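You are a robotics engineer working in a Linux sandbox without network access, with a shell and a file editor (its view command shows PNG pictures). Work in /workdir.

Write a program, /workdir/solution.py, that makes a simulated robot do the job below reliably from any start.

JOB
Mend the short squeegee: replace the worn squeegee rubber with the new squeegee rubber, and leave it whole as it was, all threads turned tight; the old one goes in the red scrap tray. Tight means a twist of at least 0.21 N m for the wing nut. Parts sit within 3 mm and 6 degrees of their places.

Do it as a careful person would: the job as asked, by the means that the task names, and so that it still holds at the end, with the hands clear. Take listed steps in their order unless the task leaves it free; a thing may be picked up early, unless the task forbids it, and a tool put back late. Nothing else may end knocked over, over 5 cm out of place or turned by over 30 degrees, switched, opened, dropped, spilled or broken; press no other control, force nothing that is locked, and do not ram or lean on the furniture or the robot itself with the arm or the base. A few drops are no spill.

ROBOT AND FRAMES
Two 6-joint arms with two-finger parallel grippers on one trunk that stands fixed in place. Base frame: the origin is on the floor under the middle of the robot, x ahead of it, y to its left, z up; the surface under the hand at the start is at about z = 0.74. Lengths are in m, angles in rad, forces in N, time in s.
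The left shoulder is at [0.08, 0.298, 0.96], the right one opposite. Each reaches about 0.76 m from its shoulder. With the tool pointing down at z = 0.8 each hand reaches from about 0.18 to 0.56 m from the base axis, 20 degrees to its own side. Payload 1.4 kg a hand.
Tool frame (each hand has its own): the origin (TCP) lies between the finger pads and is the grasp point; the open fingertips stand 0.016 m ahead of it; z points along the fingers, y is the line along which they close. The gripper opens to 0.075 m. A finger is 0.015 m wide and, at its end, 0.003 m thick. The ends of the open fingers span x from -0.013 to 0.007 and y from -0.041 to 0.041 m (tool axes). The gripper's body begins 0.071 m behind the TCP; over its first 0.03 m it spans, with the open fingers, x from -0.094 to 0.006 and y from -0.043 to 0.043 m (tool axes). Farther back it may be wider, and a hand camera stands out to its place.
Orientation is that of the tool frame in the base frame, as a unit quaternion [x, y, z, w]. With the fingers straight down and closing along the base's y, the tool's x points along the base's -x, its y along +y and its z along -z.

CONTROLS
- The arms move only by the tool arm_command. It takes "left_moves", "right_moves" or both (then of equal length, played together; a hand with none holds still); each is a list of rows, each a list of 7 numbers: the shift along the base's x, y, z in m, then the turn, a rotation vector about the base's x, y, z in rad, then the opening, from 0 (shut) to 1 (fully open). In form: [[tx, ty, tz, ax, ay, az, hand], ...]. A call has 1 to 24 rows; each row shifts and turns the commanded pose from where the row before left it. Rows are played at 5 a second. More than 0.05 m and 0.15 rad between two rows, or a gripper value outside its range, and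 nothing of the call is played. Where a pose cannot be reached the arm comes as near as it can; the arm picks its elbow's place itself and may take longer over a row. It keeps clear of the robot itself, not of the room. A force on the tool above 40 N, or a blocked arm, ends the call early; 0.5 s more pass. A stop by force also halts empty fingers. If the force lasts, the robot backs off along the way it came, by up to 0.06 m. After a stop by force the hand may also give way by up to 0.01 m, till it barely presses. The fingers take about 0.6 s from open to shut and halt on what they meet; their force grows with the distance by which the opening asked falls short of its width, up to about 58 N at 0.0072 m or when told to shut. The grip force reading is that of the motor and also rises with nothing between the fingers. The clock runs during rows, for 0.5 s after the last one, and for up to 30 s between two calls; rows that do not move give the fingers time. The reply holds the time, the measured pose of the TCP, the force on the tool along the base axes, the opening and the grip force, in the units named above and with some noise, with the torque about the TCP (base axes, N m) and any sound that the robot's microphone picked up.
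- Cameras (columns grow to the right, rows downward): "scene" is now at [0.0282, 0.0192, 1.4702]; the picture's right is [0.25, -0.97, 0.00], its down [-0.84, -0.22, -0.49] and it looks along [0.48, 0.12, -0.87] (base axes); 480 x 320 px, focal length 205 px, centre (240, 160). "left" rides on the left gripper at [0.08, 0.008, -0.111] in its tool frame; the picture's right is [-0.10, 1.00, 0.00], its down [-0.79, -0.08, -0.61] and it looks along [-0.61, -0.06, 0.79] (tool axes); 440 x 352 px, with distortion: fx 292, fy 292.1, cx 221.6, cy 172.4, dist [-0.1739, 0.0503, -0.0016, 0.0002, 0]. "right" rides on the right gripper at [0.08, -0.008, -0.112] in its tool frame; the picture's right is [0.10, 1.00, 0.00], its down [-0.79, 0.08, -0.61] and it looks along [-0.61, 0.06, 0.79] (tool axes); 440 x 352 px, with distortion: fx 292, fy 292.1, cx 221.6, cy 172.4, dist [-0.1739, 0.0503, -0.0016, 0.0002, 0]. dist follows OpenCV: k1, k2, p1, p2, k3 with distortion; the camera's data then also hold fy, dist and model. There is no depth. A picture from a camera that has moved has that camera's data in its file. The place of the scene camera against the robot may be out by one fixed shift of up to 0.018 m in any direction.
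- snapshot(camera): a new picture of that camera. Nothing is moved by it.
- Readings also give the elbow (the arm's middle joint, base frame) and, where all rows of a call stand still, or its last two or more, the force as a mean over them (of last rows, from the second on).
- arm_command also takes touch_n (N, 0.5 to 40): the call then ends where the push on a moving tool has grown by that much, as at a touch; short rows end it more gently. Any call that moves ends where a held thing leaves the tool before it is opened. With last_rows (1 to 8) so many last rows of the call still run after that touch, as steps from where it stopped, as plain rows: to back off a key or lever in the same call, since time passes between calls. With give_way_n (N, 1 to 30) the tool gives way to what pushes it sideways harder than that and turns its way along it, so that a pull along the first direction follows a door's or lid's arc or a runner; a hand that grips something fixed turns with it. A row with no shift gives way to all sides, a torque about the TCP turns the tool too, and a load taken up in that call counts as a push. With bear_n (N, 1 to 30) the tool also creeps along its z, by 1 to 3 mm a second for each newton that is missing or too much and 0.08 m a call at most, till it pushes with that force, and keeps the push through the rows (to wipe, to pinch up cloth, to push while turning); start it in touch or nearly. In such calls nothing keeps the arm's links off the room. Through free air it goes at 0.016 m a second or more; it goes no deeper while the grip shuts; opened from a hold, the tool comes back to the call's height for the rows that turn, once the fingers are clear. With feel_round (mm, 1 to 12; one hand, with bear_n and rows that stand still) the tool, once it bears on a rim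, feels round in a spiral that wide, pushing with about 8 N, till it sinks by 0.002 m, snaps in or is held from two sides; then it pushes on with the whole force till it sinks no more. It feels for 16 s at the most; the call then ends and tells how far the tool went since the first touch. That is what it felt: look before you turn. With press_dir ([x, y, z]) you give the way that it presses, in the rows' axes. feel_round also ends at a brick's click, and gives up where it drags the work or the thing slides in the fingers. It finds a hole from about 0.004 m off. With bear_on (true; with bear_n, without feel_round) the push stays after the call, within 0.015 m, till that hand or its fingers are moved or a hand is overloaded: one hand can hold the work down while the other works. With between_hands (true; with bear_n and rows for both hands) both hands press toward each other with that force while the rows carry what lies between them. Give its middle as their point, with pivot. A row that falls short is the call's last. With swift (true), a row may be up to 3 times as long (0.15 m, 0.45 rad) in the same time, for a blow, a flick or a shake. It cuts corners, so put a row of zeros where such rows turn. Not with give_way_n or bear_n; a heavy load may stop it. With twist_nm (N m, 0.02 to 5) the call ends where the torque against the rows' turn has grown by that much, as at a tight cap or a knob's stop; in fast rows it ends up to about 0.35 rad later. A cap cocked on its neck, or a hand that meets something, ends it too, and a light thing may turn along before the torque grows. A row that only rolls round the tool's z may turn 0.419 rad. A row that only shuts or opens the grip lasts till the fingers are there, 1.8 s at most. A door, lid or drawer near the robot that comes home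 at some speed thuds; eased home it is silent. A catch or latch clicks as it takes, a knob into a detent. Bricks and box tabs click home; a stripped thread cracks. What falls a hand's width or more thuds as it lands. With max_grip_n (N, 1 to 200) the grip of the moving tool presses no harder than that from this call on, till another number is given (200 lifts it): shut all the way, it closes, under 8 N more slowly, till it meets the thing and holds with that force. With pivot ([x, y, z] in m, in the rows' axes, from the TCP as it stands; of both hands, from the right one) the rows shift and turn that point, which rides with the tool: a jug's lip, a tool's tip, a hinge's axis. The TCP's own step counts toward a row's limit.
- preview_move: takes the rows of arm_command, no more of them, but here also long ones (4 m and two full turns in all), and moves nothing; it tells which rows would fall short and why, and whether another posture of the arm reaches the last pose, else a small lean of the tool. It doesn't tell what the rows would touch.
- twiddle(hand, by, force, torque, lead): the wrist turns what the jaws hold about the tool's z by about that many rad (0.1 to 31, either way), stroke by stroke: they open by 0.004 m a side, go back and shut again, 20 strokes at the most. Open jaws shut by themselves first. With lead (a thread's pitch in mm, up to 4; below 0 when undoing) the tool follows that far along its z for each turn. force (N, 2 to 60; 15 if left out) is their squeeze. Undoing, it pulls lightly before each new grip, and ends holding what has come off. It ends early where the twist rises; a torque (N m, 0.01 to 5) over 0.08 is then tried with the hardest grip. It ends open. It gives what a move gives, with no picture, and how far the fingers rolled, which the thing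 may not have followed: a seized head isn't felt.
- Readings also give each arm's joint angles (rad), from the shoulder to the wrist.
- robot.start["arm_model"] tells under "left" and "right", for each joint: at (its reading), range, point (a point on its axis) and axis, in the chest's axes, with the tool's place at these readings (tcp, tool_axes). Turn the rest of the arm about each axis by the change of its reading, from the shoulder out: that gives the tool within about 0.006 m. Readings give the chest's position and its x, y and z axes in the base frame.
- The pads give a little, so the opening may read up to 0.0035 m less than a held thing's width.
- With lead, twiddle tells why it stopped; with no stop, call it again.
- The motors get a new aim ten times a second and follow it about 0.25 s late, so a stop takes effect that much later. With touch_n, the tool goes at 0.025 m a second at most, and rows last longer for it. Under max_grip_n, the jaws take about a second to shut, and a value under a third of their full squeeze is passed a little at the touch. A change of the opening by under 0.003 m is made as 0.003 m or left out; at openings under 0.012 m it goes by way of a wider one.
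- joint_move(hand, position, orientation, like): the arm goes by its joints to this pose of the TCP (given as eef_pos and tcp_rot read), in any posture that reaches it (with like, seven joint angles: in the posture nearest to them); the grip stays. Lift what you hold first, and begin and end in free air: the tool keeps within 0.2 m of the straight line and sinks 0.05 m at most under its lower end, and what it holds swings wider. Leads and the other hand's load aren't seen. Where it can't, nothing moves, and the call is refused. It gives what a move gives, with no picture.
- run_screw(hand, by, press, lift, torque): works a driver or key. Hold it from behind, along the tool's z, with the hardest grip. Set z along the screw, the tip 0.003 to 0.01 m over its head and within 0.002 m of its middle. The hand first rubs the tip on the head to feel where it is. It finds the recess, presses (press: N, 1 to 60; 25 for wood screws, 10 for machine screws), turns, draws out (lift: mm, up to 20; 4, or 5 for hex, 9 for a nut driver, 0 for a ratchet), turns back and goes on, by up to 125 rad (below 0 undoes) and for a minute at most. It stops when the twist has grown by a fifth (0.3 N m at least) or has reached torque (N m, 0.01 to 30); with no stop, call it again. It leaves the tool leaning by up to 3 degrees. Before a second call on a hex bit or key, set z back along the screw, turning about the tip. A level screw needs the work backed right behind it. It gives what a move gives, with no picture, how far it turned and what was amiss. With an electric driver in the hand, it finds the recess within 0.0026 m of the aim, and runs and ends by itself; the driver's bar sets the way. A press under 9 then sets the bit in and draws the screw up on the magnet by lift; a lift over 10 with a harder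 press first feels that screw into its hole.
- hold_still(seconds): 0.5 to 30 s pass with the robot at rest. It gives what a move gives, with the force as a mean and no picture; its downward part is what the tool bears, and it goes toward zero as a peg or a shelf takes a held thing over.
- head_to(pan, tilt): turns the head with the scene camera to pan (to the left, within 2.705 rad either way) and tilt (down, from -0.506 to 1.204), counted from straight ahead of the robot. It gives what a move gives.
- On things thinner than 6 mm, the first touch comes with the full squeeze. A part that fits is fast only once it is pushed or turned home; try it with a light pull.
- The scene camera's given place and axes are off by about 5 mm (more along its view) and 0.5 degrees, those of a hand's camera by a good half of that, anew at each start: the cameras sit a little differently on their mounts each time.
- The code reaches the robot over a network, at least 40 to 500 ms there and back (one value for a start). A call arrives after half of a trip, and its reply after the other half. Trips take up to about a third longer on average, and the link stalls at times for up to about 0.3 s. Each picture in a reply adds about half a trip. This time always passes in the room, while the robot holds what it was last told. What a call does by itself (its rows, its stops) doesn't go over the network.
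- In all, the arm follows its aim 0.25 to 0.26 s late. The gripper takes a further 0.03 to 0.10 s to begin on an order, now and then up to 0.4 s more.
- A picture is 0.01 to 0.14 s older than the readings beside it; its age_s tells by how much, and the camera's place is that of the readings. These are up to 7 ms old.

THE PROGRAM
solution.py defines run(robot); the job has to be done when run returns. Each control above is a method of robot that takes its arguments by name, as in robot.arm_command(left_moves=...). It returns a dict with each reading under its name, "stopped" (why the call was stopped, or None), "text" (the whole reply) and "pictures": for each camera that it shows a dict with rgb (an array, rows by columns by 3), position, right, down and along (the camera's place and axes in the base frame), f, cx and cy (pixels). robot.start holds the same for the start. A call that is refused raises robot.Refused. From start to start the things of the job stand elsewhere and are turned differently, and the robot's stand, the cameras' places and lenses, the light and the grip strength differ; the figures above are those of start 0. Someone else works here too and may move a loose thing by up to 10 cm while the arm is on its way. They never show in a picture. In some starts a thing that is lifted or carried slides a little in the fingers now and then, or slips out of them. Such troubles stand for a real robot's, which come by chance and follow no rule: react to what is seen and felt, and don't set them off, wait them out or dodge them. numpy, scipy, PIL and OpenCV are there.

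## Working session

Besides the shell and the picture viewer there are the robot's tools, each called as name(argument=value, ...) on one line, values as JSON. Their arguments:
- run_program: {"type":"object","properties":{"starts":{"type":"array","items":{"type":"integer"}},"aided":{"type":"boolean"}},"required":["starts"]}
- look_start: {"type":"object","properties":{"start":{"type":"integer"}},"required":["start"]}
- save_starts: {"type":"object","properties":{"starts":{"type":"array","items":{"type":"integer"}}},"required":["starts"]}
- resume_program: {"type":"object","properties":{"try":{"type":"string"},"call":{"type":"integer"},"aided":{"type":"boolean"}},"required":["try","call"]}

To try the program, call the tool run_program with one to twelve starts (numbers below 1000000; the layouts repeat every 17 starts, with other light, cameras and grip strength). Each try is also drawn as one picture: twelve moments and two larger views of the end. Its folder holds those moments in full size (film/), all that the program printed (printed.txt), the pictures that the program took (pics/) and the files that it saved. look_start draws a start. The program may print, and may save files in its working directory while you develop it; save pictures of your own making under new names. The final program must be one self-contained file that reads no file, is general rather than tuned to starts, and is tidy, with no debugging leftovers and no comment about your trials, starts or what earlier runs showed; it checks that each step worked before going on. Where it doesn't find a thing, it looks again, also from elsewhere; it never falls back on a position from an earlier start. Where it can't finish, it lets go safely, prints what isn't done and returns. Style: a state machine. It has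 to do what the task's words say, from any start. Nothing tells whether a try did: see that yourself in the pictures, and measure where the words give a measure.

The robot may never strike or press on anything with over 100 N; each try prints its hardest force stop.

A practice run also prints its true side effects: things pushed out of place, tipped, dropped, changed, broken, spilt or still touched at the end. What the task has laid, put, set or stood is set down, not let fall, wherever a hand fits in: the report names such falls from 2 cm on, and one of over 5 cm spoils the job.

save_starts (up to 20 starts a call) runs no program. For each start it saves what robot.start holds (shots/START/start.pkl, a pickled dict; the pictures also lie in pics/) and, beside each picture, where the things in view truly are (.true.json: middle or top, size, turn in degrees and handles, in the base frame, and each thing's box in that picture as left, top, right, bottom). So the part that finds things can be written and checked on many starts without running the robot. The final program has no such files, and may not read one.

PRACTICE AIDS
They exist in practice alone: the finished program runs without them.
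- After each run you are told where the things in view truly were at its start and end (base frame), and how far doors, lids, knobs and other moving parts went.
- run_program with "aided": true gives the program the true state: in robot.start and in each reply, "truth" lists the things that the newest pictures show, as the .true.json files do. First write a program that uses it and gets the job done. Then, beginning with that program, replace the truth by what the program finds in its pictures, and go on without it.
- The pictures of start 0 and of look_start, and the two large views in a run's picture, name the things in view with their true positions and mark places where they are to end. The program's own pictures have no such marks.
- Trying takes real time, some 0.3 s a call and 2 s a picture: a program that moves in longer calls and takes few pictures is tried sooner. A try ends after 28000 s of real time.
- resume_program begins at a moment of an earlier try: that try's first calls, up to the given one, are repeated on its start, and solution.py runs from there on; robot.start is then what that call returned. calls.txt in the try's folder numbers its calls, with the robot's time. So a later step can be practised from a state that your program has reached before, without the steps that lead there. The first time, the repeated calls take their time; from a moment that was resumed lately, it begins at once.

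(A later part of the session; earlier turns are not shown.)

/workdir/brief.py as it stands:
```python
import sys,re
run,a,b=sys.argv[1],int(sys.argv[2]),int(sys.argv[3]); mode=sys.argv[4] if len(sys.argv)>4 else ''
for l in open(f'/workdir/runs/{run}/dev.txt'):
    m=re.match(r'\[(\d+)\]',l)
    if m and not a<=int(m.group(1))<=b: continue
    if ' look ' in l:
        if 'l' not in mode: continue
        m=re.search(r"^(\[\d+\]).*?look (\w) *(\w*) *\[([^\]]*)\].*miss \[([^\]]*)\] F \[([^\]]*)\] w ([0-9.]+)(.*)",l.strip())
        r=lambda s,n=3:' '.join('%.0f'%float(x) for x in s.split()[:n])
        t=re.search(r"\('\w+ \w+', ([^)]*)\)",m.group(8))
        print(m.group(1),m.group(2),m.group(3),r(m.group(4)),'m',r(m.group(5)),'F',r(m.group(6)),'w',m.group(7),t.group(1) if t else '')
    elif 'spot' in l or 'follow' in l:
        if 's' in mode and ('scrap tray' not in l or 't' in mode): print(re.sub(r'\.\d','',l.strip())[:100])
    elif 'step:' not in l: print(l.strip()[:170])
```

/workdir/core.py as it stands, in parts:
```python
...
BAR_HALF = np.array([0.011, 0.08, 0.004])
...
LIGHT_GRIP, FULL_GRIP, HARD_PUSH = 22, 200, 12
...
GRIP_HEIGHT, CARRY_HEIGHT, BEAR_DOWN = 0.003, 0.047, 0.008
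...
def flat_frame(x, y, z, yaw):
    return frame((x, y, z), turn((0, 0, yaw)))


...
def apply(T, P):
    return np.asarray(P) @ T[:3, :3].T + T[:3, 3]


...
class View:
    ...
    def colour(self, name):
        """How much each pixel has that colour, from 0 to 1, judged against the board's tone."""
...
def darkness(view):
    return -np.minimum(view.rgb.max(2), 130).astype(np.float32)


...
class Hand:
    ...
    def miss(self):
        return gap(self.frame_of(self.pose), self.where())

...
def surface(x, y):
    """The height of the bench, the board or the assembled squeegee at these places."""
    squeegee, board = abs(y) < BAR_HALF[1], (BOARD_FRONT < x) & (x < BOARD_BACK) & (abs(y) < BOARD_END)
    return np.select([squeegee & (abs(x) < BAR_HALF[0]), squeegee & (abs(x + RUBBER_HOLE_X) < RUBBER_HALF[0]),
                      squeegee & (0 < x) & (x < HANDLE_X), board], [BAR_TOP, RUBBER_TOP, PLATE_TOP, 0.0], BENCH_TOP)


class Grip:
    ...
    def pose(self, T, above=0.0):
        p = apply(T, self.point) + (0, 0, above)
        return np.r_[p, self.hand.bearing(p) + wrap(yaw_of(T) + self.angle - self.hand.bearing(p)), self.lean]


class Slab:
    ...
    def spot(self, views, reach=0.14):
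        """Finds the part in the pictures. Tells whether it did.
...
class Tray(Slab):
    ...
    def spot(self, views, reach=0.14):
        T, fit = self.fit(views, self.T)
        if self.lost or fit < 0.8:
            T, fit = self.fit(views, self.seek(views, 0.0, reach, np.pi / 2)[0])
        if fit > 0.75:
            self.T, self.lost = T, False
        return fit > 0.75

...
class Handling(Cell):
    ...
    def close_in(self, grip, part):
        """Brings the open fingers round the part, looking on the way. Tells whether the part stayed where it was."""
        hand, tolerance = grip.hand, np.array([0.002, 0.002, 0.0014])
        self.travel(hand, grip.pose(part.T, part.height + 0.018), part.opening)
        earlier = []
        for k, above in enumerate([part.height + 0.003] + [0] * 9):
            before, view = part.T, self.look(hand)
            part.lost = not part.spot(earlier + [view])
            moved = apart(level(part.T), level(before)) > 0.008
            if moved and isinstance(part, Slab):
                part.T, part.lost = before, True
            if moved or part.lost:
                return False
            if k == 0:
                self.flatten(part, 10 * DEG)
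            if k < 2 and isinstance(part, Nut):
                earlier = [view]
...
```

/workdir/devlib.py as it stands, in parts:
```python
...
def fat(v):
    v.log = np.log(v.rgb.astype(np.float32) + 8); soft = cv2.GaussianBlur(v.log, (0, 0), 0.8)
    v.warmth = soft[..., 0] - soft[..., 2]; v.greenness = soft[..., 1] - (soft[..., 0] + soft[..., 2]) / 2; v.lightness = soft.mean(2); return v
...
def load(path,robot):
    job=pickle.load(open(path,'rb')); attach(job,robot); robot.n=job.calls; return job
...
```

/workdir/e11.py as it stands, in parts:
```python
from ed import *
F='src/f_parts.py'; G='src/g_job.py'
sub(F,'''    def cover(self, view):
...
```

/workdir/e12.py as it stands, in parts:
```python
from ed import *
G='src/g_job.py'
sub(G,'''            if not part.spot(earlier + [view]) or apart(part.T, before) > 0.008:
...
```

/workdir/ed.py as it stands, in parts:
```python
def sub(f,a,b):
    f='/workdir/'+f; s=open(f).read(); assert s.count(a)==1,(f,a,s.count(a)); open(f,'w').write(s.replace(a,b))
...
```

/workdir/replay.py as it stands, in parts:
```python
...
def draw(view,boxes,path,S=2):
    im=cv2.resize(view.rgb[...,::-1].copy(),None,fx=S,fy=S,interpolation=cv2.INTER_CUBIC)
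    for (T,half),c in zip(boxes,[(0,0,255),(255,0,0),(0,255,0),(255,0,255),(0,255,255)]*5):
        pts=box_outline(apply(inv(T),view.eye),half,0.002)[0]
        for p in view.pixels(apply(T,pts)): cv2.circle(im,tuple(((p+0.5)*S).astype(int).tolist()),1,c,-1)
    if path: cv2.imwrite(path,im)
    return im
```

```bash
cd /workdir; python brief.py 064_start37 432 1100 | cut -c1-130 | grep -v "slide_home"; python brief.py 064_start37 450 560 ls | head -70
```

```text
[452] ### DROPPED at (-0.055, 0, 0) [('clamp bar', [402, 9, 753], -93, 0), ('red scrap', [475, -230, 761], -90, 0)]
[485]    draw_clear
[514]    draw_clear
[543]    draw_clear
[565] failed: the clamp bar could not be taken
[622] failed: the clamp bar could not be taken
[679] failed: the clamp bar could not be taken
[740] failed: the clamp bar could not be taken
[791] failed: the clamp bar could not be taken
[848] failed: the clamp bar could not be taken
[907] failed: the clamp bar could not be taken
[966] failed: the clamp bar could not be taken
[967] ### RESULT fit_bar 8 515 [('clamp bar', [402, -236, 753], -90, 0), ('red scrap', [475, -230, 761], -90, 0)]
[452] l  -57 17 53 m 2 1 -2 F -0 0 -0 w 0.0352 [402, 9, 753], -93, 0
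[452] ### DROPPED at (-0.055, 0, 0) [('clamp bar', [402, 9, 753], -93, 0), ('red scrap', [475, -230, 761], -90, 0)]
[455] l  -0 -4 72 m 0 4 -2 F -0 0 1 w 0.0749 [402, 9, 753], -93, 0
[457] l  2 2 67 m -2 -2 3 F 5 -4 0 w 0.0749 [402, 9, 753], -93, 0
[457]    spot (np.True_, [0, -0, 0, 0, 0, -0])
[459] l  -58 2 96 m 3 -2 4 F 7 -6 0 w 0.0749 [402, 9, 753], -93, 0
[459]    spot ('clamp bar', True, [-51, -4, -3, 1, -0, -2])
[461] l  -51 14 79 m -1 0 -0 F 1 -2 -0 w 0.0749 [402, 9, 753], -93, 0
[461]    spot ('clamp bar', True, [-52, -1, -0, 0, -0, -3])
[464] l  -53 17 31 m 1 0 -2 F -0 -0 2 w 0.0381 [402, 9, 753], -93, 0
[464]    spot ('clamp bar', True, [-52, -1, -0, 0, -0, -3])
[466] l  -53 19 16 m 1 -2 -2 F -0 -1 5 w 0.0378 [402, 9, 753], -93, 0
[466]    spot ('clamp bar', True, [-52, -1, -0, 0, -0, -3])
[468] l  -54 18 12 m 2 -2 -9 F -5 2 18 w 0.0378 [402, 9, 753], -93, 0
[468]    spot ('clamp bar', True, [-52, -1, -0, 0, -0, -3])
[473] r  -50 89 28 m 3 6 0 F -1 1 3 w 0.007 [402, 9, 753], -93, 0
[485]    draw_clear
[488] r  -63 -142 98 m 3 1 2 F 2 1 -1 w 0.0746 [400, -106, 753], -92, 0
[488]    spot ('clamp bar', True, [-53, -116, -4, 2, -2, -0])
[490] r  -53 -137 78 m -1 3 -1 F -4 -3 -0 w 0.0746 [400, -106, 753], -92, 0
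[490]    spot ('clamp bar', True, [-55, -116, -0, 0, -1, -2])
[493] r  -57 -139 31 m 0 4 -2 F 0 0 2 w 0.0378 [400, -106, 753], -92, 0
[493]    spot ('clamp bar', True, [-55, -115, -2, 0, -1, -2])
[495] r  -57 -136 11 m 1 2 0 F -3 -2 1 w 0.0378 [400, -106, 753], -92, 0
[495]    spot ('clamp bar', True, [-55, -115, -2, 0, -2, -2])
[497] r  -56 -134 3 m -0 1 -2 F -1 -1 7 w 0.0378 [400, -106, 753], -92, 0
[497]    spot ('clamp bar', True, [-55, -115, -2, 0, -2, -2])
[499] r  -56 -134 3 m -0 1 -2 F 2 1 14 w 0.0378 [400, -106, 753], -92, 0
[499]    spot ('clamp bar', True, [-55, -115, -1, 0, -0, -2])
[503] r  -56 -22 28 m 4 3 -1 F 1 -1 2 w 0.0074 [400, -106, 753], -92, 0
[514]    draw_clear
[517] r  -61 -214 96 m 2 -1 4 F 1 1 -1 w 0.0749 [399, -179, 753], -91, 0
[517]    spot ('clamp bar', True, [-55, -190, -1, 0, 2, -0])
[519] r  -54 -212 79 m -2 4 -1 F -1 -0 2 w 0.0749 [399, -179, 753], -91, 0
[519]    spot ('clamp bar', True, [-56, -189, -0, -0, 1, -1])
[522] r  -56 -212 30 m -0 4 -1 F -1 -1 3 w 0.0381 [399, -179, 753], -91, 0
[522]    spot ('clamp bar', True, [-56, -189, -2, 0, 0, -0])
[524] r  -56 -207 12 m -1 -0 0 F -0 -0 3 w 0.0381 [399, -179, 753], -91, 0
[524]    spot ('clamp bar', True, [-56, -188, -2, 0, 1, -0])
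[526] r  -58 -207 3 m 1 0 -2 F -1 0 7 w 0.0378 [399, -179, 753], -91, 0
[526]    spot ('clamp bar', True, [-56, -188, -2, 0, 0, -1])
[528] r  -58 -207 3 m 2 0 -2 F -6 -1 13 w 0.0378 [399, -179, 753], -91, 0
[528]    spot ('clamp bar', True, [-56, -189, -1, 0, -0, -0])
[532] r  -57 -95 28 m 2 1 -2 F -1 -1 2 w 0.008 [399, -179, 753], -91, 0
[543]    draw_clear
[546] r  -57 -269 100 m -1 -0 -0 F 4 -0 -1 w 0.0749 [402, -236, 753], -90, 0
[546]    spot ('clamp bar', True, [-52, -247, -1, 0, -1, 0])
[548] r  -50 -270 80 m -3 5 -2 F -1 -1 1 w 0.0749 [402, -236, 753], -90, 0
[548]    spot ('clamp bar', True, [-53, -247, -0, 0, -6, 0])
[551] r  -53 -269 31 m -0 4 -2 F -1 -0 2 w 0.0381 [402, -236, 753], -90, 0
[551]    spot ('clamp bar', True, [-52, -246, 7, 8, 2, -0])
[553] r  -52 -266 18 m -1 1 0 F -1 -0 2 w 0.0381 [402, -236, 753], -90, 0
[553]    spot ('clamp bar', False, [-52, -246, 7, 8, 2, -0])
[556] r  -53 -248 97 m 1 1 3 F 1 -0 -2 w 0.0749 [402, -236, 753], -90, 0
[556]    spot ('clamp bar', True, [-53, -246, -0, -0, -1, -0])
[558] r  -52 -267 78 m -1 2 -0 F -1 0 1 w 0.0749 [402, -236, 753], -90, 0
[558]    spot ('clamp bar', True, [-53, -247, -0, -0, -4, 0])
```

```bash
cd /workdir; python brief.py 064_start37 558 625 ls | grep -v " r .* m " | head -24; cat > t_v.py <<'EOF'
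from replay import *
from devlib import fat
V=pickle.load(open('runs/064_start37/views.pkl','rb'))
V={n:v for n,s,side,v in V}
pickle.dump({n:V[n] for n in V if n<625},open('my/v064.pkl','wb'))
ims=[];ms=[]
for n in (551,553):
    F=flat_frame(-0.053,-0.2465,0.004,0)
    v=fat(V[n]); im=draw(v,[(F,BAR_HALF)],None,S=2); ims.append(cv2.resize(im,None,fx=0.7,fy=0.7))
    m=np.dstack([v.hidden*120,v.colour('dark')*255,(-darkness(v))*1.9]).astype(np.uint8); ms.append(cv2.resize(m,None,fx=1.4,fy=1.4))
cv2.imwrite('my/v064.png',np.vstack([np.hstack(ims),np.hstack(ms)]))
EOF
python t_v.py
```

```text
[558]    spot ('clamp bar', True, [-53, -247, -0, -0, -4, 0])
[561]    spot ('clamp bar', True, [-53, -246, -0, 1, -1, 0])
[563]    spot ('clamp bar', True, [-53, -246, -1, -0, 0, 0])
[565]    spot ('clamp bar', False, [-53, -246, -1, -0, 0, 0])
[565] failed: the clamp bar could not be taken
[571]    spot (np.True_, [0, 0, 0, 0, 0, 0])
[573]    spot ('clamp bar', True, [-52, -247, -1, 1, 0, 0])
[575]    spot ('clamp bar', True, [-53, -247, 0, 0, 1, 0])
[578]    spot ('clamp bar', True, [-53, -246, 0, 2, 2, 0])
[580]    spot ('clamp bar', True, [-54, -246, -2, 0, 1, 0])
[582]    spot ('clamp bar', False, [-54, -246, -2, 0, 1, 0])
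[585]    spot ('clamp bar', True, [-52, -247, -1, 1, 1, 0])
[587]    spot ('clamp bar', True, [-53, -246, 0, 0, 2, 0])
[590]    spot ('clamp bar', True, [-53, -246, -0, 1, 2, 0])
[592]    spot ('clamp bar', True, [-53, -246, -2, 0, -0, 0])
[594]    spot ('clamp bar', False, [-53, -246, -2, 0, -0, 0])
[597]    spot ('clamp bar', True, [-52, -247, -1, 0, -0, 0])
[599]    spot ('clamp bar', True, [-52, -247, -0, -0, -7, 0])
[602]    spot ('clamp bar', True, [-53, -246, -2, -0, -2, 0])
[604]    spot ('clamp bar', False, [-53, -246, -2, -0, -2, 0])
[607]    spot ('clamp bar', True, [-52, -247, -1, 1, 0, 0])
[609]    spot ('clamp bar', True, [-53, -247, -0, 0, -2, 0])
[612]    spot ('clamp bar', True, [-53, -246, -2, -0, -2, 0])
[614]    spot ('clamp bar', False, [-53, -246, -2, -0, -2, 0])
```

View /workdir/my/v064.png

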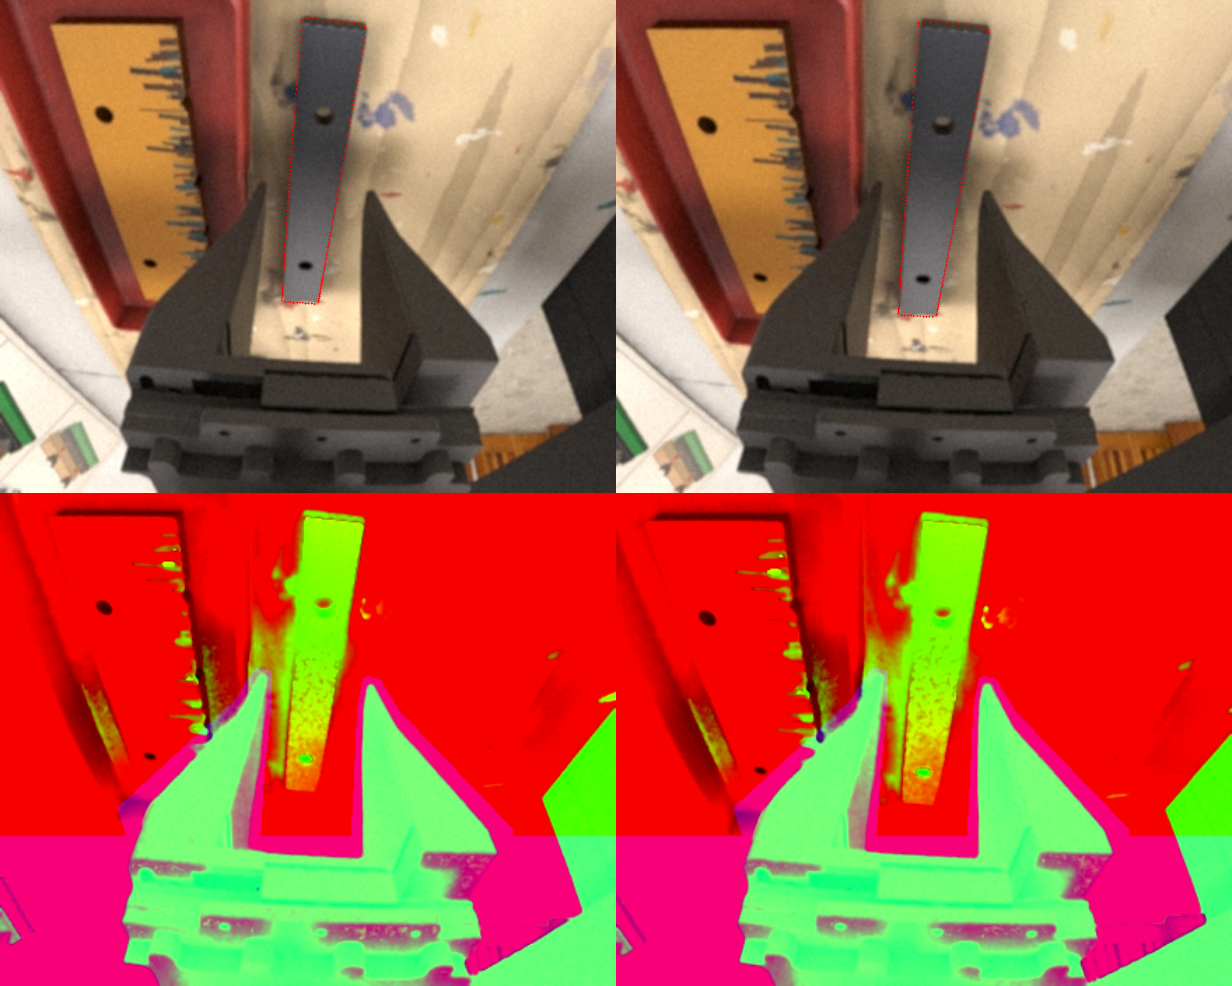

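```bash
cd /workdir; cat > /tmp/e.py <<'EOF'
import sys; sys.path.insert(0,'/workdir')
from ed import *
f='src/g_job.py'
sub(f,'''        """Brings the open fingers round the part, looking on the way. Tells whether the part stayed where it was."""''',
'''        """Brings the open fingers round the part, looking on the way. Tells whether the part stayed where it was.

        Close up, the fingers' shadows may hide a slab's edges; it then counts as lying where it was last seen."""''')
sub(f,'''            part.lost = not part.spot(earlier + [view])
            moved''','''            part.lost = not part.spot(earlier + [view]) and (k == 0 or isinstance(part, Nut))
            moved''')
f='src/f_parts.py'
sub(f,'''        p = apply(T, self.point) + (0, 0, above)
''','''        p = apply(T, self.point)
        p[2] = max(p[2], min(surface(*p[:2]), 0.0) + GRIP_HEIGHT) + above
''')
EOF
python /tmp/e.py; ./build.sh; python -c "import core"; grep -n "def close_in" -A36 core.py
```

```text
1509:    def close_in(self, grip, part):
1510-        """Brings the open fingers round the part, looking on the way. Tells whether the part stayed where it was.
1511-
1512-        Close up, the fingers' shadows may hide a slab's edges; it then counts as lying where it was last seen."""
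1513-        hand, tolerance = grip.hand, np.array([0.002, 0.002, 0.0014])
1514-        self.travel(hand, grip.pose(part.T, part.height + 0.018), part.opening)
1515-        earlier = []
1516-        for k, above in enumerate([part.height + 0.003] + [0] * 9):
1517-            before, view = part.T, self.look(hand)
1518-            part.lost = not part.spot(earlier + [view]) and (k == 0 or isinstance(part, Nut))
1519-            moved = apart(level(part.T), level(before)) > 0.008
1520-            if moved and isinstance(part, Slab):
1521-                part.T, part.lost = before, True
1522-            if moved or part.lost:
1523-                return False
1524-            if k == 0:
1525-                self.flatten(part, 10 * DEG)
1526-            if k < 2 and isinstance(part, Nut):
1527-                earlier = [view]
1528-            pose = grip.pose(part.T, above)
1529-            off = gap(hand.frame_of(pose), view.tool)
1530-            if k > 1 and (abs(off[:3]) < tolerance * (1 + (k - 2) / 8)).all():
1531-                return True
1532-            if k and hand.force[2] > HARD_PUSH and hand.miss()[2] < (-0.002 if k > 1 else -0.004):
1533-                self.keep_place(hand)
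1534-                self.flatten(part, 6 * DEG)
1535-                self.draw_clear(part)
1536-                return False
1537-            if np.linalg.norm(hand.force) > 2 * HARD_PUSH:
1538-                self.keep_place(hand)
1539-                break
1540-            self.check(hand, hand.correct(pose, np.array([0.7, 0.7, 0.8]) / max(1, k / 4)))
1541-        raise Trouble(f"the fingers did not get round the {part.name}")
1542-
1543-    def flatten(self, part, angle):
1544-        """Pushes a loose slab flat where it leans by more than the angle. The step then begins anew."""
1545-        loose = isinstance(part, Slab) and np.linalg.norm((part.T @ part.middle - part.middle)[:2, 3]) > 0.005
```

resume_program(try="047_start37", call=432, aided=true)

```text
start 37: the program ran to its end; ended at 1448 s after 376 calls; force stops 0; side effects: none; picture: runs/065_start37/film.png
truly, at the start (base frame, m): new squeegee rubber middle [0.469, 0.245, 0.761], turned -90.0 degrees; clamp bar middle [0.455, 0.01, 0.768], turned -90.0 degrees; wing nut middle [0.455, 0.055, 0.781], turned -90.0 degrees; wing nut middle [0.455, -0.035, 0.781], turned -90.0 degrees; worn squeegee rubber middle [0.443, 0.01, 0.759], turned -90.0 degrees; red scrap tray top [0.475, -0.23, 0.753], turned -90.0 degrees; red scrap tray middle [0.475, -0.23, 0.761], turned -90.0 degrees; squeegee work board middle [0.425, 0.01, 0.748], turned -90.0 degrees; squeegee holder middle [0.479, 0.01, 0.767], turned -90.0 degrees
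truly, at the end (base frame, m): new squeegee rubber middle [0.444, 0.011, 0.759], turned -90.0 degrees; clamp bar middle [0.456, 0.011, 0.768], turned -90.0 degrees; wing nut middle [0.325, 0.07, 0.758], turned 135.0 degrees; wing nut middle [0.326, -0.05, 0.758], turned -145.0 degrees; worn squeegee rubber middle [0.475, -0.233, 0.757], turned -89.0 degrees; red scrap tray top [0.475, -0.23, 0.753], turned -90.0 degrees; squeegee holder middle [0.479, 0.011, 0.767], turned -90.0 degrees; squeegee work board middle [0.425, 0.01, 0.748], turned -90.0 degrees; red scrap tray middle [0.475, -0.23, 0.761], turned -90.0 degrees; squeegee leaflet middle [0.732, 0.023, 0.873], turned -84.0 degrees
[(True, 1, 51), (True, 1, 79), (True, 1, 51), (True, 1, 50), (True, 1, 49)]
```

```bash
cd /workdir; cat > /tmp/e.py <<'EOF'
import sys; sys.path.insert(0,'/workdir')
from ed import *
f='src/g_job.py'
sub(f,'''            if k > 1 and (abs(off[:3]) < tolerance * (1 + (k - 2) / 8)).all():
                return True
            if k and hand.force[2] > HARD_PUSH and hand.miss()[2] < (-0.002 if k > 1 else -0.004):
''','''            landed = hand.force[2] > HARD_PUSH
            if k > 1 and (abs(off[:3]) < tolerance * (1 + (k - 2) / 8) + (0, 0, 0.0016 * landed)).all():
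                return True
            if k and landed and hand.miss()[2] < -0.003:
''')
EOF
python /tmp/e.py; ./build.sh; python -c "import core"; cp core.py solution.py; rm -rf src_v3; cp -r src src_v3; cp core.py my/sol_v3.py
```

```text
(no output)
```

run_program(starts=[61,62,63,65,66,68,69,72,73,74,76,196])

```text
start 61: the program ran to its end; ended at 1556 s after 895 calls; force stops 0; side effects: none; picture: runs/066_start61/film.png
truly, at the start (base frame, m): new squeegee rubber middle [0.469, 0.245, 0.761], turned -90.0 degrees; clamp bar middle [0.455, 0.01, 0.768], turned -90.0 degrees; wing nut middle [0.455, 0.055, 0.781], turned -90.0 degrees; wing nut middle [0.455, -0.035, 0.781], turned -90.0 degrees; worn squeegee rubber middle [0.443, 0.01, 0.759], turned -90.0 degrees; red scrap tray top [0.475, -0.23, 0.753], turned -90.0 degrees; squeegee work board middle [0.425, 0.01, 0.748], turned -90.0 degrees; red scrap tray middle [0.475, -0.23, 0.761], turned -90.0 degrees; squeegee holder middle [0.479, 0.01, 0.767], turned -90.0 degrees
truly, at the end (base frame, m): new squeegee rubber middle [0.444, 0.011, 0.759], turned -91.0 degrees; clamp bar middle [0.455, 0.011, 0.768], turned -91.0 degrees; wing nut middle [0.456, 0.056, 0.781], turned -155.0 degrees; wing nut middle [0.455, -0.034, 0.781], turned -66.0 degrees; worn squeegee rubber middle [0.475, -0.232, 0.757], turned -89.0 degrees; red scrap tray top [0.475, -0.23, 0.753], turned -90.0 degrees; red scrap tray middle [0.475, -0.23, 0.761], turned -90.0 degrees; printed yellow t-shirt middle [0.491, 0.62, 0.775], its own corners (two of the hem, then the upper outer ends) [[0.571, 0.616, 0.742], [0.496, 0.598, 0.741], [0.474, 0.719, 0.741], [0.552, 0.547, 0.743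]], the middle of its top edge [0.399, 0.673, 0.742], 17% lying open; squeegee work board middle [0.425, 0.01, 0.748], turned -90.0 degrees
step: find the squeegee and the parts
step: unscrew the wing nuts
step: take the wing nuts off
step: unscrew the wing nuts
step: take the wing nuts off
step: take the clamp bar off
step: put the worn rubber in the scrap tray
step: fit the new rubber
step: put the clamp bar back
step: put the wing nuts back
step: tighten the wing nuts
the wing nut holds a twist of 0.46 N m
step: put the wing nuts back
step: tighten the wing nuts
the wing nut holds a twist of 0.42 N m
step: check that both wing nuts are tight
the wing nut holds a twist of 0.47 N m
the wing nut holds a twist of 0.49 N m
step: check the mended squeegee
done: the new rubber is clamped, both wing nuts are tight, and the worn rubber is in the scrap tray

start 62: the program ran to its end; ended at 1495 s after 884 calls; force stops 0; side effects: none; picture: runs/066_start62/film.png
truly, at the start (base frame, m): new squeegee rubber middle [0.469, 0.145, 0.761], turned -90.0 degrees; clamp bar middle [0.455, -0.09, 0.768], turned -90.0 degrees; wing nut middle [0.455, -0.045, 0.781], turned -90.0 degrees; wing nut middle [0.455, -0.135, 0.781], turned -90.0 degrees; worn squeegee rubber middle [0.443, -0.09, 0.759], turned -90.0 degrees; red scrap tray top [0.475, -0.33, 0.753], turned -90.0 degrees; squeegee work board middle [0.425, -0.09, 0.748], turned -90.0 degrees; red scrap tray middle [0.475, -0.33, 0.761], turned -90.0 degrees; squeegee holder middle [0.479, -0.09, 0.767], turned -90.0 degrees; squeegee leaflet middle [0.694, -0.089, 0.873], turned -89.0 degrees
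truly, at the end (base frame, m): new squeegee rubber middle [0.444, -0.089, 0.759], turned -90.0 degrees; clamp bar middle [0.456, -0.09, 0.768], turned -90.0 degrees; wing nut middle [0.456, -0.044, 0.781], turned -172.0 degrees; wing nut middle [0.455, -0.134, 0.781], turned 7.0 degrees; worn squeegee rubber middle [0.474, -0.335, 0.757], turned -90.0 degrees; red scrap tray top [0.475, -0.33, 0.753], turned -90.0 degrees; red scrap tray middle [0.475, -0.33, 0.761], turned -90.0 degrees; printed yellow t-shirt middle [0.491, 0.52, 0.775], its own corners (two of the hem, then the upper outer ends) [[0.572, 0.515, 0.742], [0.496, 0.497, 0.741], [0.475, 0.618, 0.741], [0.552, 0.447, 0.743]], the middle of its top edge [0.399, 0.573, 0.742], 17% lying open; squeegee work board middle [0.425, -0.09, 0.748], turned -90.0 degrees; squeegee holder middle [0.479, -0.089, 0.767], turned -90.0 degrees
step: find the squeegee and the parts
step: unscrew the wing nuts
step: take the wing nuts off
step: unscrew the wing nuts
step: take the wing nuts off
step: take the clamp bar off
step: put the worn rubber in the scrap tray
step: fit the new rubber
step: put the clamp bar back
step: put the wing nuts back
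step: tighten the wing nuts
the wing nut holds a twist of 0.42 N m
step: put the wing nuts back
step: tighten the wing nuts
the wing nut holds a twist of 0.45 N m
step: check that both wing nuts are tight
the wing nut holds a twist of 0.47 N m
the wing nut holds a twist of 0.44 N m
step: check the mended squeegee
done: the new rubber is clamped, both wing nuts are tight, and the worn rubber is in the scrap tray

start 63: the program ran to its end; ended at 1409 s after 919 calls; force stops 0; side effects: none; picture: runs/066_start63/film.png
truly, at the start (base frame, m): new squeegee rubber middle [0.469, 0.245, 0.761], turned -90.0 degrees; clamp bar middle [0.455, 0.01, 0.768], turned -90.0 degrees; wing nut middle [0.455, 0.055, 0.781], turned -90.0 degrees; wing nut middle [0.455, -0.035, 0.781], turned -90.0 degrees; worn squeegee rubber middle [0.443, 0.01, 0.759], turned -90.0 degrees; red scrap tray top [0.475, -0.23, 0.753], turned -90.0 degrees; squeegee work board middle [0.425, 0.01, 0.748], turned -90.0 degrees; red scrap tray middle [0.475, -0.23, 0.761], turned -90.0 degrees; squeegee holder middle [0.479, 0.01, 0.767], turned -90.0 degrees; squeegee leaflet middle [0.724, 0.104, 0.873], turned -86.0 degrees
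truly, at the end (base frame, m): new squeegee rubber middle [0.445, 0.011, 0.759], turned -90.0 degrees; clamp bar middle [0.456, 0.012, 0.768], turned -90.0 degrees; wing nut middle [0.456, 0.056, 0.781], turned 132.0 degrees; wing nut middle [0.455, -0.034, 0.781], turned -55.0 degrees; worn squeegee rubber middle [0.477, -0.227, 0.757], turned -90.0 degrees; red scrap tray top [0.475, -0.23, 0.753], turned -90.0 degrees; red scrap tray middle [0.475, -0.23, 0.761], turned -90.0 degrees; printed yellow t-shirt middle [0.491, 0.62, 0.775], its own corners (two of the hem, then the upper outer ends) [[0.572, 0.615, 0.742], [0.496, 0.597, 0.741], [0.475, 0.718, 0.741], [0.552, 0.547, 0.743]], the middle of its top edge [0.399, 0.673, 0.742], 17% lying open; squeegee work board middle [0.425, 0.01, 0.748], turned -90.0 degrees
step: find the squeegee and the parts
step: unscrew the wing nuts
step: take the wing nuts off
step: unscrew the wing nuts
step: take the wing nuts off
step: take the clamp bar off
step: put the worn rubber in the scrap tray
step: fit the new rubber
step: put the clamp bar back
failed: the clamp bar slipped out of the fingers
step: put the clamp bar back
step: put the wing nuts back
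step: tighten the wing nuts
the wing nut holds a twist of 0.44 N m
step: put the wing nuts back
step: tighten the wing nuts
the wing nut holds a twist of 0.46 N m
step: check that both wing nuts are tight
the wing nut holds a twist of 0.47 N m
the wing nut holds a twist of 0.50 N m
step: check the mended squeegee
done: the new rubber is clamped, both wing nuts are tight, and the worn rubber is in the scrap tray

start 65: the program ran to its end; ended at 1456 s after 916 calls; force stops 0; side effects: none; picture: runs/066_start65/film.png
truly, at the start (base frame, m): new squeegee rubber middle [0.469, 0.195, 0.761], turned -90.0 degrees; clamp bar middle [0.455, -0.04, 0.768], turned -90.0 degrees; wing nut middle [0.455, 0.005, 0.781], turned -90.0 degrees; wing nut middle [0.455, -0.085, 0.781], turned -90.0 degrees; worn squeegee rubber middle [0.443, -0.04, 0.759], turned -90.0 degrees; red scrap tray top [0.475, -0.28, 0.753], turned -90.0 degrees; red scrap tray middle [0.475, -0.28, 0.761], turned -90.0 degrees; squeegee work board middle [0.425, -0.04, 0.748], turned -90.0 degrees; squeegee holder middle [0.479, -0.04, 0.767], turned -90.0 degrees
truly, at the end (base frame, m): new squeegee rubber middle [0.443, -0.039, 0.759], turned -90.0 degrees; clamp bar middle [0.455, -0.039, 0.768], turned -91.0 degrees; wing nut middle [0.455, 0.005, 0.781], turned -172.0 degrees; wing nut middle [0.455, -0.085, 0.781], turned 4.0 degrees; worn squeegee rubber middle [0.475, -0.283, 0.757], turned -90.0 degrees; red scrap tray top [0.475, -0.28, 0.753], turned -90.0 degrees; red scrap tray middle [0.475, -0.28, 0.761], turned -90.0 degrees; printed yellow t-shirt middle [0.491, 0.57, 0.775], its own corners (two of the hem, then the upper outer ends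) [[0.572, 0.565, 0.742], [0.496, 0.547, 0.741], [0.475, 0.668, 0.741], [0.552, 0.497, 0.743]], the middle of its top edge [0.399, 0.623, 0.742], 17% lying open; squeegee work board middle [0.425, -0.04, 0.748], turned -90.0 degrees
step: find the squeegee and the parts
step: unscrew the wing nuts
step: take the wing nuts off
step: unscrew the wing nuts
step: take the wing nuts off
step: take the clamp bar off
step: put the worn rubber in the scrap tray
step: fit the new rubber
step: put the clamp bar back
step: put the wing nuts back
step: tighten the wing nuts
the wing nut holds a twist of 0.45 N m
step: put the wing nuts back
step: tighten the wing nuts
the wing nut holds a twist of 0.43 N m
step: check that both wing nuts are tight
the wing nut holds a twist of 0.44 N m
the wing nut holds a twist of 0.47 N m
step: check the mended squeegee
done: the new rubber is clamped, both wing nuts are tight, and the worn rubber is in the scrap tray

start 66: the program ran to its end; ended at 1672 s after 939 calls; force stops 0; side effects: none; picture: runs/066_start66/film.png
truly, at the start (base frame, m): new squeegee rubber middle [0.469, 0.145, 0.761], turned -90.0 degrees; clamp bar middle [0.455, -0.09, 0.768], turned -90.0 degrees; wing nut middle [0.455, -0.045, 0.781], turned -90.0 degrees; wing nut middle [0.455, -0.135, 0.781], turned -90.0 degrees; worn squeegee rubber middle [0.443, -0.09, 0.759], turned -90.0 degrees; red scrap tray top [0.475, -0.33, 0.753], turned -90.0 degrees; squeegee work board middle [0.425, -0.09, 0.748], turned -90.0 degrees; red scrap tray middle [0.475, -0.33, 0.761], turned -90.0 degrees; squeegee holder middle [0.479, -0.09, 0.767], turned -90.0 degrees
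truly, at the end (base frame, m): new squeegee rubber middle [0.444, -0.09, 0.759], turned -90.0 degrees; clamp bar middle [0.456, -0.089, 0.768], turned -90.0 degrees; wing nut middle [0.456, -0.045, 0.781], turned -161.0 degrees; wing nut middle [0.455, -0.135, 0.781], turned -170.0 degrees; worn squeegee rubber middle [0.473, -0.333, 0.757], turned -89.0 degrees; red scrap tray top [0.475, -0.33, 0.753], turned -90.0 degrees; red scrap tray middle [0.475, -0.33, 0.761], turned -90.0 degrees; printed yellow t-shirt middle [0.491, 0.52, 0.775], its own corners (two of the hem, then the upper outer ends) [[0.572, 0.515, 0.742], [0.496, 0.497, 0.741], [0.475, 0.618, 0.741], [0.552, 0.447, 0.743]], the middle of its top edge [0.399, 0.573, 0.742], 17% lying open; squeegee work board middle [0.425, -0.09, 0.748], turned -90.0 degrees; squeegee holder middle [0.479, -0.09, 0.767], turned -90.0 degrees
step: find the squeegee and the parts
step: unscrew the wing nuts
step: take the wing nuts off
step: unscrew the wing nuts
step: take the wing nuts off
step: take the clamp bar off
step: put the worn rubber in the scrap tray
step: fit the new rubber
step: put the clamp bar back
step: put the wing nuts back
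step: tighten the wing nuts
the wing nut holds a twist of 0.42 N m
step: put the wing nuts back
step: tighten the wing nuts
the wing nut holds a twist of 0.44 N m
step: check that both wing nuts are tight
the wing nut holds a twist of 0.42 N m
the wing nut holds a twist of 0.45 N m
step: check the mended squeegee
done: the new rubber is clamped, both wing nuts are tight, and the worn rubber is in the scrap tray

start 68: the program ran to its end; ended at 1480 s after 916 calls; force stops 0; side effects: none; picture: runs/066_start68/film.png
truly, at the start (base frame, m): new squeegee rubber middle [0.419, 0.345, 0.761], turned -90.0 degrees; clamp bar middle [0.405, 0.11, 0.768], turned -90.0 degrees; wing nut middle [0.405, 0.155, 0.781], turned -90.0 degrees; wing nut middle [0.405, 0.065, 0.781], turned -90.0 degrees; worn squeegee rubber middle [0.393, 0.11, 0.759], turned -90.0 degrees; red scrap tray top [0.425, -0.13, 0.753], turned -90.0 degrees; squeegee work board middle [0.375, 0.11, 0.748], turned -90.0 degrees; red scrap tray middle [0.425, -0.13, 0.761], turned -90.0 degrees; squeegee holder middle [0.429, 0.11, 0.767], turned -90.0 degrees; squeegee leaflet middle [0.679, 0.192, 0.873], turned -103.0 degrees
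truly, at the end (base frame, m): new squeegee rubber middle [0.394, 0.11, 0.759], turned -91.0 degrees; clamp bar middle [0.406, 0.111, 0.768], turned -90.0 degrees; wing nut middle [0.406, 0.155, 0.781], turned 141.0 degrees; wing nut middle [0.405, 0.065, 0.781], turned 132.0 degrees; worn squeegee rubber middle [0.423, -0.124, 0.757], turned -90.0 degrees; red scrap tray top [0.426, -0.13, 0.753], turned -90.0 degrees; squeegee work board middle [0.375, 0.11, 0.748], turned -90.0 degrees; red scrap tray middle [0.426, -0.13, 0.761], turned -90.0 degrees; squeegee holder middle [0.429, 0.11, 0.767], turned -90.0 degrees; printed yellow t-shirt middle [0.441, 0.72, 0.775], its own corners (two of the hem, then the upper outer ends) [[0.522, 0.715, 0.742], [0.446, 0.697, 0.741], [0.425, 0.818, 0.741], [0.502, 0.647, 0.743]], the middle of its top edge [0.349, 0.773, 0.742], 17% lying open
step: find the squeegee and the parts
step: unscrew the wing nuts
step: take the wing nuts off
step: unscrew the wing nuts
step: take the wing nuts off
step: take the clamp bar off
step: put the worn rubber in the scrap tray
step: fit the new rubber
step: put the clamp bar back
step: put the wing nuts back
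step: tighten the wing nuts
the wing nut holds a twist of 0.44 N m
step: put the wing nuts back
step: tighten the wing nuts
the wing nut holds a twist of 0.45 N m
step: check that both wing nuts are tight
the wing nut holds a twist of 0.50 N m
the wing nut holds a twist of 0.44 N m
step: check the mended squeegee
done: the new rubber is clamped, both wing nuts are tight, and the worn rubber is in the scrap tray

start 69: the program ran to its end; ended at 1473 s after 879 calls; force stops 0; side effects: none; picture: runs/066_start69/film.png
truly, at the start (base frame, m): new squeegee rubber middle [0.369, 0.295, 0.761], turned -90.0 degrees; clamp bar middle [0.355, 0.06, 0.768], turned -90.0 degrees; wing nut middle [0.355, 0.105, 0.781], turned -90.0 degrees; wing nut middle [0.355, 0.015, 0.781], turned -90.0 degrees; worn squeegee rubber middle [0.343, 0.06, 0.759], turned -90.0 degrees; red scrap tray top [0.375, -0.18, 0.753], turned -90.0 degrees; squeegee holder middle [0.379, 0.06, 0.767], turned -90.0 degrees; squeegee work board middle [0.325, 0.06, 0.748], turned -90.0 degrees; red scrap tray middle [0.375, -0.18, 0.761], turned -90.0 degrees; squeegee leaflet middle [0.632, 0.076, 0.873], turned -97.0 degrees
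truly, at the end (base frame, m): new squeegee rubber middle [0.344, 0.06, 0.759], turned -90.0 degrees; clamp bar middle [0.356, 0.061, 0.768], turned -90.0 degrees; wing nut middle [0.356, 0.105, 0.781], turned 121.0 degrees; wing nut middle [0.355, 0.015, 0.781], turned -69.0 degrees; worn squeegee rubber middle [0.376, -0.176, 0.757], turned -90.0 degrees; red scrap tray top [0.375, -0.18, 0.753], turned -90.0 degrees; red scrap tray middle [0.375, -0.18, 0.761], turned -90.0 degrees; squeegee work board middle [0.325, 0.06, 0.748], turned -90.0 degrees; squeegee holder middle [0.379, 0.06, 0.767], turned -90.0 degrees; printed yellow t-shirt middle [0.391, 0.67, 0.775], its own corners (two of the hem, then the upper outer ends) [[0.472, 0.665, 0.742], [0.396, 0.647, 0.741], [0.375, 0.768, 0.741], [0.452, 0.597, 0.743]], the middle of its top edge [0.299, 0.723, 0.742], 17% lying open
step: find the squeegee and the parts
step: unscrew the wing nuts
step: take the wing nuts off
step: unscrew the wing nuts
step: take the wing nuts off
step: take the clamp bar off
step: put the worn rubber in the scrap tray
step: fit the new rubber
step: put the clamp bar back
step: put the wing nuts back
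step: tighten the wing nuts
the wing nut holds a twist of 0.45 N m
step: put the wing nuts back
step: tighten the wing nuts
the wing nut holds a twist of 0.44 N m
step: check that both wing nuts are tight
the wing nut holds a twist of 0.46 N m
the wing nut holds a twist of 0.45 N m
step: check the mended squeegee
done: the new rubber is clamped, both wing nuts are tight, and the worn rubber is in the scrap tray

start 72: the program ran to its end; ended at 1406 s after 899 calls; force stops 0; side effects: none; picture: runs/066_start72/film.png
truly, at the start (base frame, m): new squeegee rubber middle [0.369, 0.295, 0.761], turned -90.0 degrees; clamp bar middle [0.355, 0.06, 0.768], turned -90.0 degrees; wing nut middle [0.355, 0.105, 0.781], turned -90.0 degrees; wing nut middle [0.355, 0.015, 0.781], turned -90.0 degrees; worn squeegee rubber middle [0.343, 0.06, 0.759], turned -90.0 degrees; red scrap tray top [0.375, -0.18, 0.753], turned -90.0 degrees; red scrap tray middle [0.375, -0.18, 0.761], turned -90.0 degrees; squeegee work board middle [0.325, 0.06, 0.748], turned -90.0 degrees; squeegee holder middle [0.379, 0.06, 0.767], turned -90.0 degrees; squeegee leaflet middle [0.652, 0.143, 0.873], turned -83.0 degrees
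truly, at the end (base frame, m): new squeegee rubber middle [0.344, 0.061, 0.759], turned -90.0 degrees; clamp bar middle [0.355, 0.061, 0.768], turned -91.0 degrees; wing nut middle [0.356, 0.105, 0.781], turned 122.0 degrees; wing nut middle [0.355, 0.015, 0.781], turned 65.0 degrees; worn squeegee rubber middle [0.375, -0.185, 0.757], turned -90.0 degrees; red scrap tray top [0.375, -0.18, 0.753], turned -90.0 degrees; red scrap tray middle [0.375, -0.18, 0.761], turned -90.0 degrees; squeegee work board middle [0.325, 0.06, 0.748], turned -90.0 degrees; squeegee holder middle [0.379, 0.06, 0.767], turned -90.0 degrees; printed yellow t-shirt middle [0.391, 0.67, 0.775], its own corners (two of the hem, then the upper outer ends) [[0.472, 0.665, 0.742], [0.396, 0.647, 0.741], [0.375, 0.768, 0.741], [0.452, 0.597, 0.743]], the middle of its top edge [0.299, 0.723, 0.742], 17% lying open
step: find the squeegee and the parts
step: unscrew the wing nuts
step: take the wing nuts off
step: unscrew the wing nuts
step: take the wing nuts off
step: take the clamp bar off
step: put the worn rubber in the scrap tray
step: fit the new rubber
step: put the clamp bar back
step: put the wing nuts back
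step: tighten the wing nuts
the wing nut holds a twist of 0.42 N m
step: put the wing nuts back
step: tighten the wing nuts
the wing nut holds a twist of 0.46 N m
step: check that both wing nuts are tight
the wing nut holds a twist of 0.73 N m
the wing nut holds a twist of 0.45 N m
step: check the mended squeegee
done: the new rubber is clamped, both wing nuts are tight, and the worn rubber is in the scrap tray

start 73: the program ran to its end; ended at 1595 s after 958 calls; force stops 0; side effects: none; picture: runs/066_start73/film.png
truly, at the start (base frame, m): new squeegee rubber middle [0.469, 0.145, 0.761], turned -90.0 degrees; clamp bar middle [0.455, -0.09, 0.768], turned -90.0 degrees; wing nut middle [0.455, -0.045, 0.781], turned -90.0 degrees; wing nut middle [0.455, -0.135, 0.781], turned -90.0 degrees; worn squeegee rubber middle [0.443, -0.09, 0.759], turned -90.0 degrees; red scrap tray top [0.475, -0.33, 0.753], turned -90.0 degrees; red scrap tray middle [0.475, -0.33, 0.761], turned -90.0 degrees; squeegee work board middle [0.425, -0.09, 0.748], turned -90.0 degrees; squeegee holder middle [0.479, -0.09, 0.767], turned -90.0 degrees
truly, at the end (base frame, m): new squeegee rubber middle [0.444, -0.089, 0.759], turned -90.0 degrees; clamp bar middle [0.456, -0.089, 0.768], turned -90.0 degrees; wing nut middle [0.456, -0.044, 0.781], turned -46.0 degrees; wing nut middle [0.455, -0.134, 0.781], turned 0.0 degrees; worn squeegee rubber middle [0.475, -0.334, 0.757], turned -89.0 degrees; red scrap tray top [0.475, -0.33, 0.753], turned -90.0 degrees; red scrap tray middle [0.475, -0.33, 0.761], turned -90.0 degrees; printed yellow t-shirt middle [0.491, 0.52, 0.775], its own corners (two of the hem, then the upper outer ends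) [[0.572, 0.515, 0.742], [0.496, 0.497, 0.741], [0.475, 0.618, 0.741], [0.552, 0.447, 0.743]], the middle of its top edge [0.399, 0.573, 0.742], 17% lying open; squeegee work board middle [0.425, -0.09, 0.748], turned -90.0 degrees; squeegee holder middle [0.479, -0.089, 0.767], turned -90.0 degrees
step: find the squeegee and the parts
step: unscrew the wing nuts
step: take the wing nuts off
step: unscrew the wing nuts
step: take the wing nuts off
step: take the clamp bar off
step: put the worn rubber in the scrap tray
step: fit the new rubber
step: put the clamp bar back
step: put the wing nuts back
step: tighten the wing nuts
the wing nut holds a twist of 0.45 N m
step: put the wing nuts back
step: tighten the wing nuts
the wing nut holds a twist of 1.12 N m
step: check that both wing nuts are tight
the wing nut holds a twist of 0.42 N m
the wing nut holds a twist of 0.75 N m
step: check the mended squeegee
done: the new rubber is clamped, both wing nuts are tight, and the worn rubber is in the scrap tray

start 74: the program ran to its end; ended at 1520 s after 957 calls; force stops 0; side effects: none; picture: runs/066_start74/film.png
truly, at the start (base frame, m): new squeegee rubber middle [0.469, 0.295, 0.761], turned -90.0 degrees; clamp bar middle [0.455, 0.06, 0.768], turned -90.0 degrees; wing nut middle [0.455, 0.105, 0.781], turned -90.0 degrees; wing nut middle [0.455, 0.015, 0.781], turned -90.0 degrees; worn squeegee rubber middle [0.443, 0.06, 0.759], turned -90.0 degrees; red scrap tray top [0.475, -0.18, 0.753], turned -90.0 degrees; squeegee work board middle [0.425, 0.06, 0.748], turned -90.0 degrees; red scrap tray middle [0.475, -0.18, 0.761], turned -90.0 degrees; squeegee holder middle [0.479, 0.06, 0.767], turned -90.0 degrees
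truly, at the end (base frame, m): new squeegee rubber middle [0.443, 0.06, 0.759], turned -90.0 degrees; clamp bar middle [0.455, 0.06, 0.768], turned -91.0 degrees; wing nut middle [0.456, 0.105, 0.781], turned 125.0 degrees; wing nut middle [0.455, 0.015, 0.781], turned 119.0 degrees; worn squeegee rubber middle [0.475, -0.183, 0.757], turned -89.0 degrees; red scrap tray top [0.475, -0.18, 0.753], turned -90.0 degrees; red scrap tray middle [0.475, -0.18, 0.761], turned -90.0 degrees; squeegee work board middle [0.425, 0.06, 0.748], turned -90.0 degrees; squeegee holder middle [0.479, 0.06, 0.767], turned -90.0 degrees; printed yellow t-shirt middle [0.491, 0.67, 0.775], its own corners (two of the hem, then the upper outer ends) [[0.571, 0.666, 0.742], [0.496, 0.648, 0.741], [0.474, 0.769, 0.741], [0.552, 0.597, 0.743]], the middle of its top edge [0.399, 0.723, 0.742], 17% lying open
step: find the squeegee and the parts
step: unscrew the wing nuts
step: take the wing nuts off
step: unscrew the wing nuts
step: take the wing nuts off
step: take the clamp bar off
step: put the worn rubber in the scrap tray
step: fit the new rubber
step: put the clamp bar back
step: put the wing nuts back
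step: tighten the wing nuts
the wing nut holds a twist of 0.44 N m
step: put the wing nuts back
step: tighten the wing nuts
the wing nut holds a twist of 0.42 N m
the wing nut holds a twist of 0.49 N m
step: check that both wing nuts are tight
the wing nut holds a twist of 0.45 N m
the wing nut holds a twist of 0.51 N m
step: check the mended squeegee
done: the new rubber is clamped, both wing nuts are tight, and the worn rubber is in the scrap tray

start 76: the program ran to its end; ended at 1446 s after 911 calls; force stops 0; side effects: none; picture: runs/066_start76/film.png
truly, at the start (base frame, m): new squeegee rubber middle [0.369, 0.295, 0.761], turned -90.0 degrees; clamp bar middle [0.355, 0.06, 0.768], turned -90.0 degrees; wing nut middle [0.355, 0.105, 0.781], turned -90.0 degrees; wing nut middle [0.355, 0.015, 0.781], turned -90.0 degrees; worn squeegee rubber middle [0.343, 0.06, 0.759], turned -90.0 degrees; red scrap tray top [0.375, -0.18, 0.753], turned -90.0 degrees; squeegee work board middle [0.325, 0.06, 0.748], turned -90.0 degrees; squeegee holder middle [0.379, 0.06, 0.767], turned -90.0 degrees; red scrap tray middle [0.375, -0.18, 0.761], turned -90.0 degrees; squeegee leaflet middle [0.649, 0.105, 0.873], turned -97.0 degrees
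truly, at the end (base frame, m): new squeegee rubber middle [0.344, 0.06, 0.759], turned -90.0 degrees; clamp bar middle [0.355, 0.06, 0.768], turned -90.0 degrees; wing nut middle [0.356, 0.105, 0.781], turned 122.0 degrees; wing nut middle [0.355, 0.015, 0.781], turned -67.0 degrees; worn squeegee rubber middle [0.375, -0.184, 0.757], turned -90.0 degrees; red scrap tray top [0.375, -0.18, 0.753], turned -90.0 degrees; red scrap tray middle [0.375, -0.18, 0.761], turned -90.0 degrees; squeegee work board middle [0.325, 0.06, 0.748], turned -90.0 degrees; squeegee holder middle [0.379, 0.06, 0.767], turned -90.0 degrees; printed yellow t-shirt middle [0.391, 0.67, 0.775], its own corners (two of the hem, then the upper outer ends) [[0.472, 0.665, 0.742], [0.396, 0.647, 0.741], [0.375, 0.768, 0.741], [0.452, 0.597, 0.743]], the middle of its top edge [0.299, 0.723, 0.742], 17% lying open
step: find the squeegee and the parts
step: unscrew the wing nuts
step: take the wing nuts off
failed: the wing nut could not be taken
step: take the wing nuts off
step: unscrew the wing nuts
step: take the wing nuts off
step: take the clamp bar off
step: put the worn rubber in the scrap tray
step: fit the new rubber
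step: put the clamp bar back
step: put the wing nuts back
step: tighten the wing nuts
the wing nut holds a twist of 0.45 N m
step: put the wing nuts back
step: tighten the wing nuts
the wing nut holds a twist of 0.43 N m
step: check that both wing nuts are tight
the wing nut holds a twist of 0.43 N m
the wing nut holds a twist of 0.43 N m
step: check the mended squeegee
done: the new rubber is clamped, both wing nuts are tight, and the worn rubber is in the scrap tray

start 196: the program ran to its end; ended at 1469 s after 1006 calls; force stops 0; side effects: none; picture: runs/066_start196/film.png
truly, at the start (base frame, m): new squeegee rubber middle [0.519, 0.295, 0.761], turned -90.0 degrees; clamp bar middle [0.505, 0.06, 0.768], turned -90.0 degrees; wing nut middle [0.505, 0.105, 0.781], turned -90.0 degrees; wing nut middle [0.505, 0.015, 0.781], turned -90.0 degrees; worn squeegee rubber middle [0.493, 0.06, 0.759], turned -90.0 degrees; red scrap tray top [0.525, -0.18, 0.753], turned -90.0 degrees; squeegee work board middle [0.475, 0.06, 0.748], turned -90.0 degrees; red scrap tray middle [0.525, -0.18, 0.761], turned -90.0 degrees; squeegee holder middle [0.529, 0.06, 0.767], turned -90.0 degrees; squeegee leaflet middle [0.742, 0.109, 0.873], turned -94.0 degrees
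truly, at the end (base frame, m): new squeegee rubber middle [0.494, 0.061, 0.759], turned -90.0 degrees; clamp bar middle [0.506, 0.062, 0.768], turned -90.0 degrees; wing nut middle [0.506, 0.106, 0.781], turned -39.0 degrees; wing nut middle [0.505, 0.016, 0.781], turned 7.0 degrees; worn squeegee rubber middle [0.525, -0.18, 0.757], turned -90.0 degrees; red scrap tray top [0.525, -0.18, 0.753], turned -90.0 degrees; red scrap tray middle [0.525, -0.18, 0.761], turned -90.0 degrees; squeegee work board middle [0.475, 0.06, 0.748], turned -90.0 degrees
step: find the squeegee and the parts
step: unscrew the wing nuts
step: take the wing nuts off
step: unscrew the wing nuts
step: take the wing nuts off
step: take the clamp bar off
step: put the worn rubber in the scrap tray
step: fit the new rubber
step: put the clamp bar back
step: put the wing nuts back
step: tighten the wing nuts
the wing nut holds a twist of 0.43 N m
step: put the wing nuts back
step: tighten the wing nuts
failed: the left arm was stopped: stopped in row 1 (left hand): the held thing left the tool; the commanded pose is now the measured one
step: tighten the wing nuts
the wing nut holds a twist of 0.42 N m
step: check that both wing nuts are tight
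the wing nut holds a twist of 0.47 N m
the wing nut holds a twist of 0.47 N m
step: check the mended squeegee
done: the new rubber is clamped, both wing nuts are tight, and the worn rubber is in the scrap tray
```

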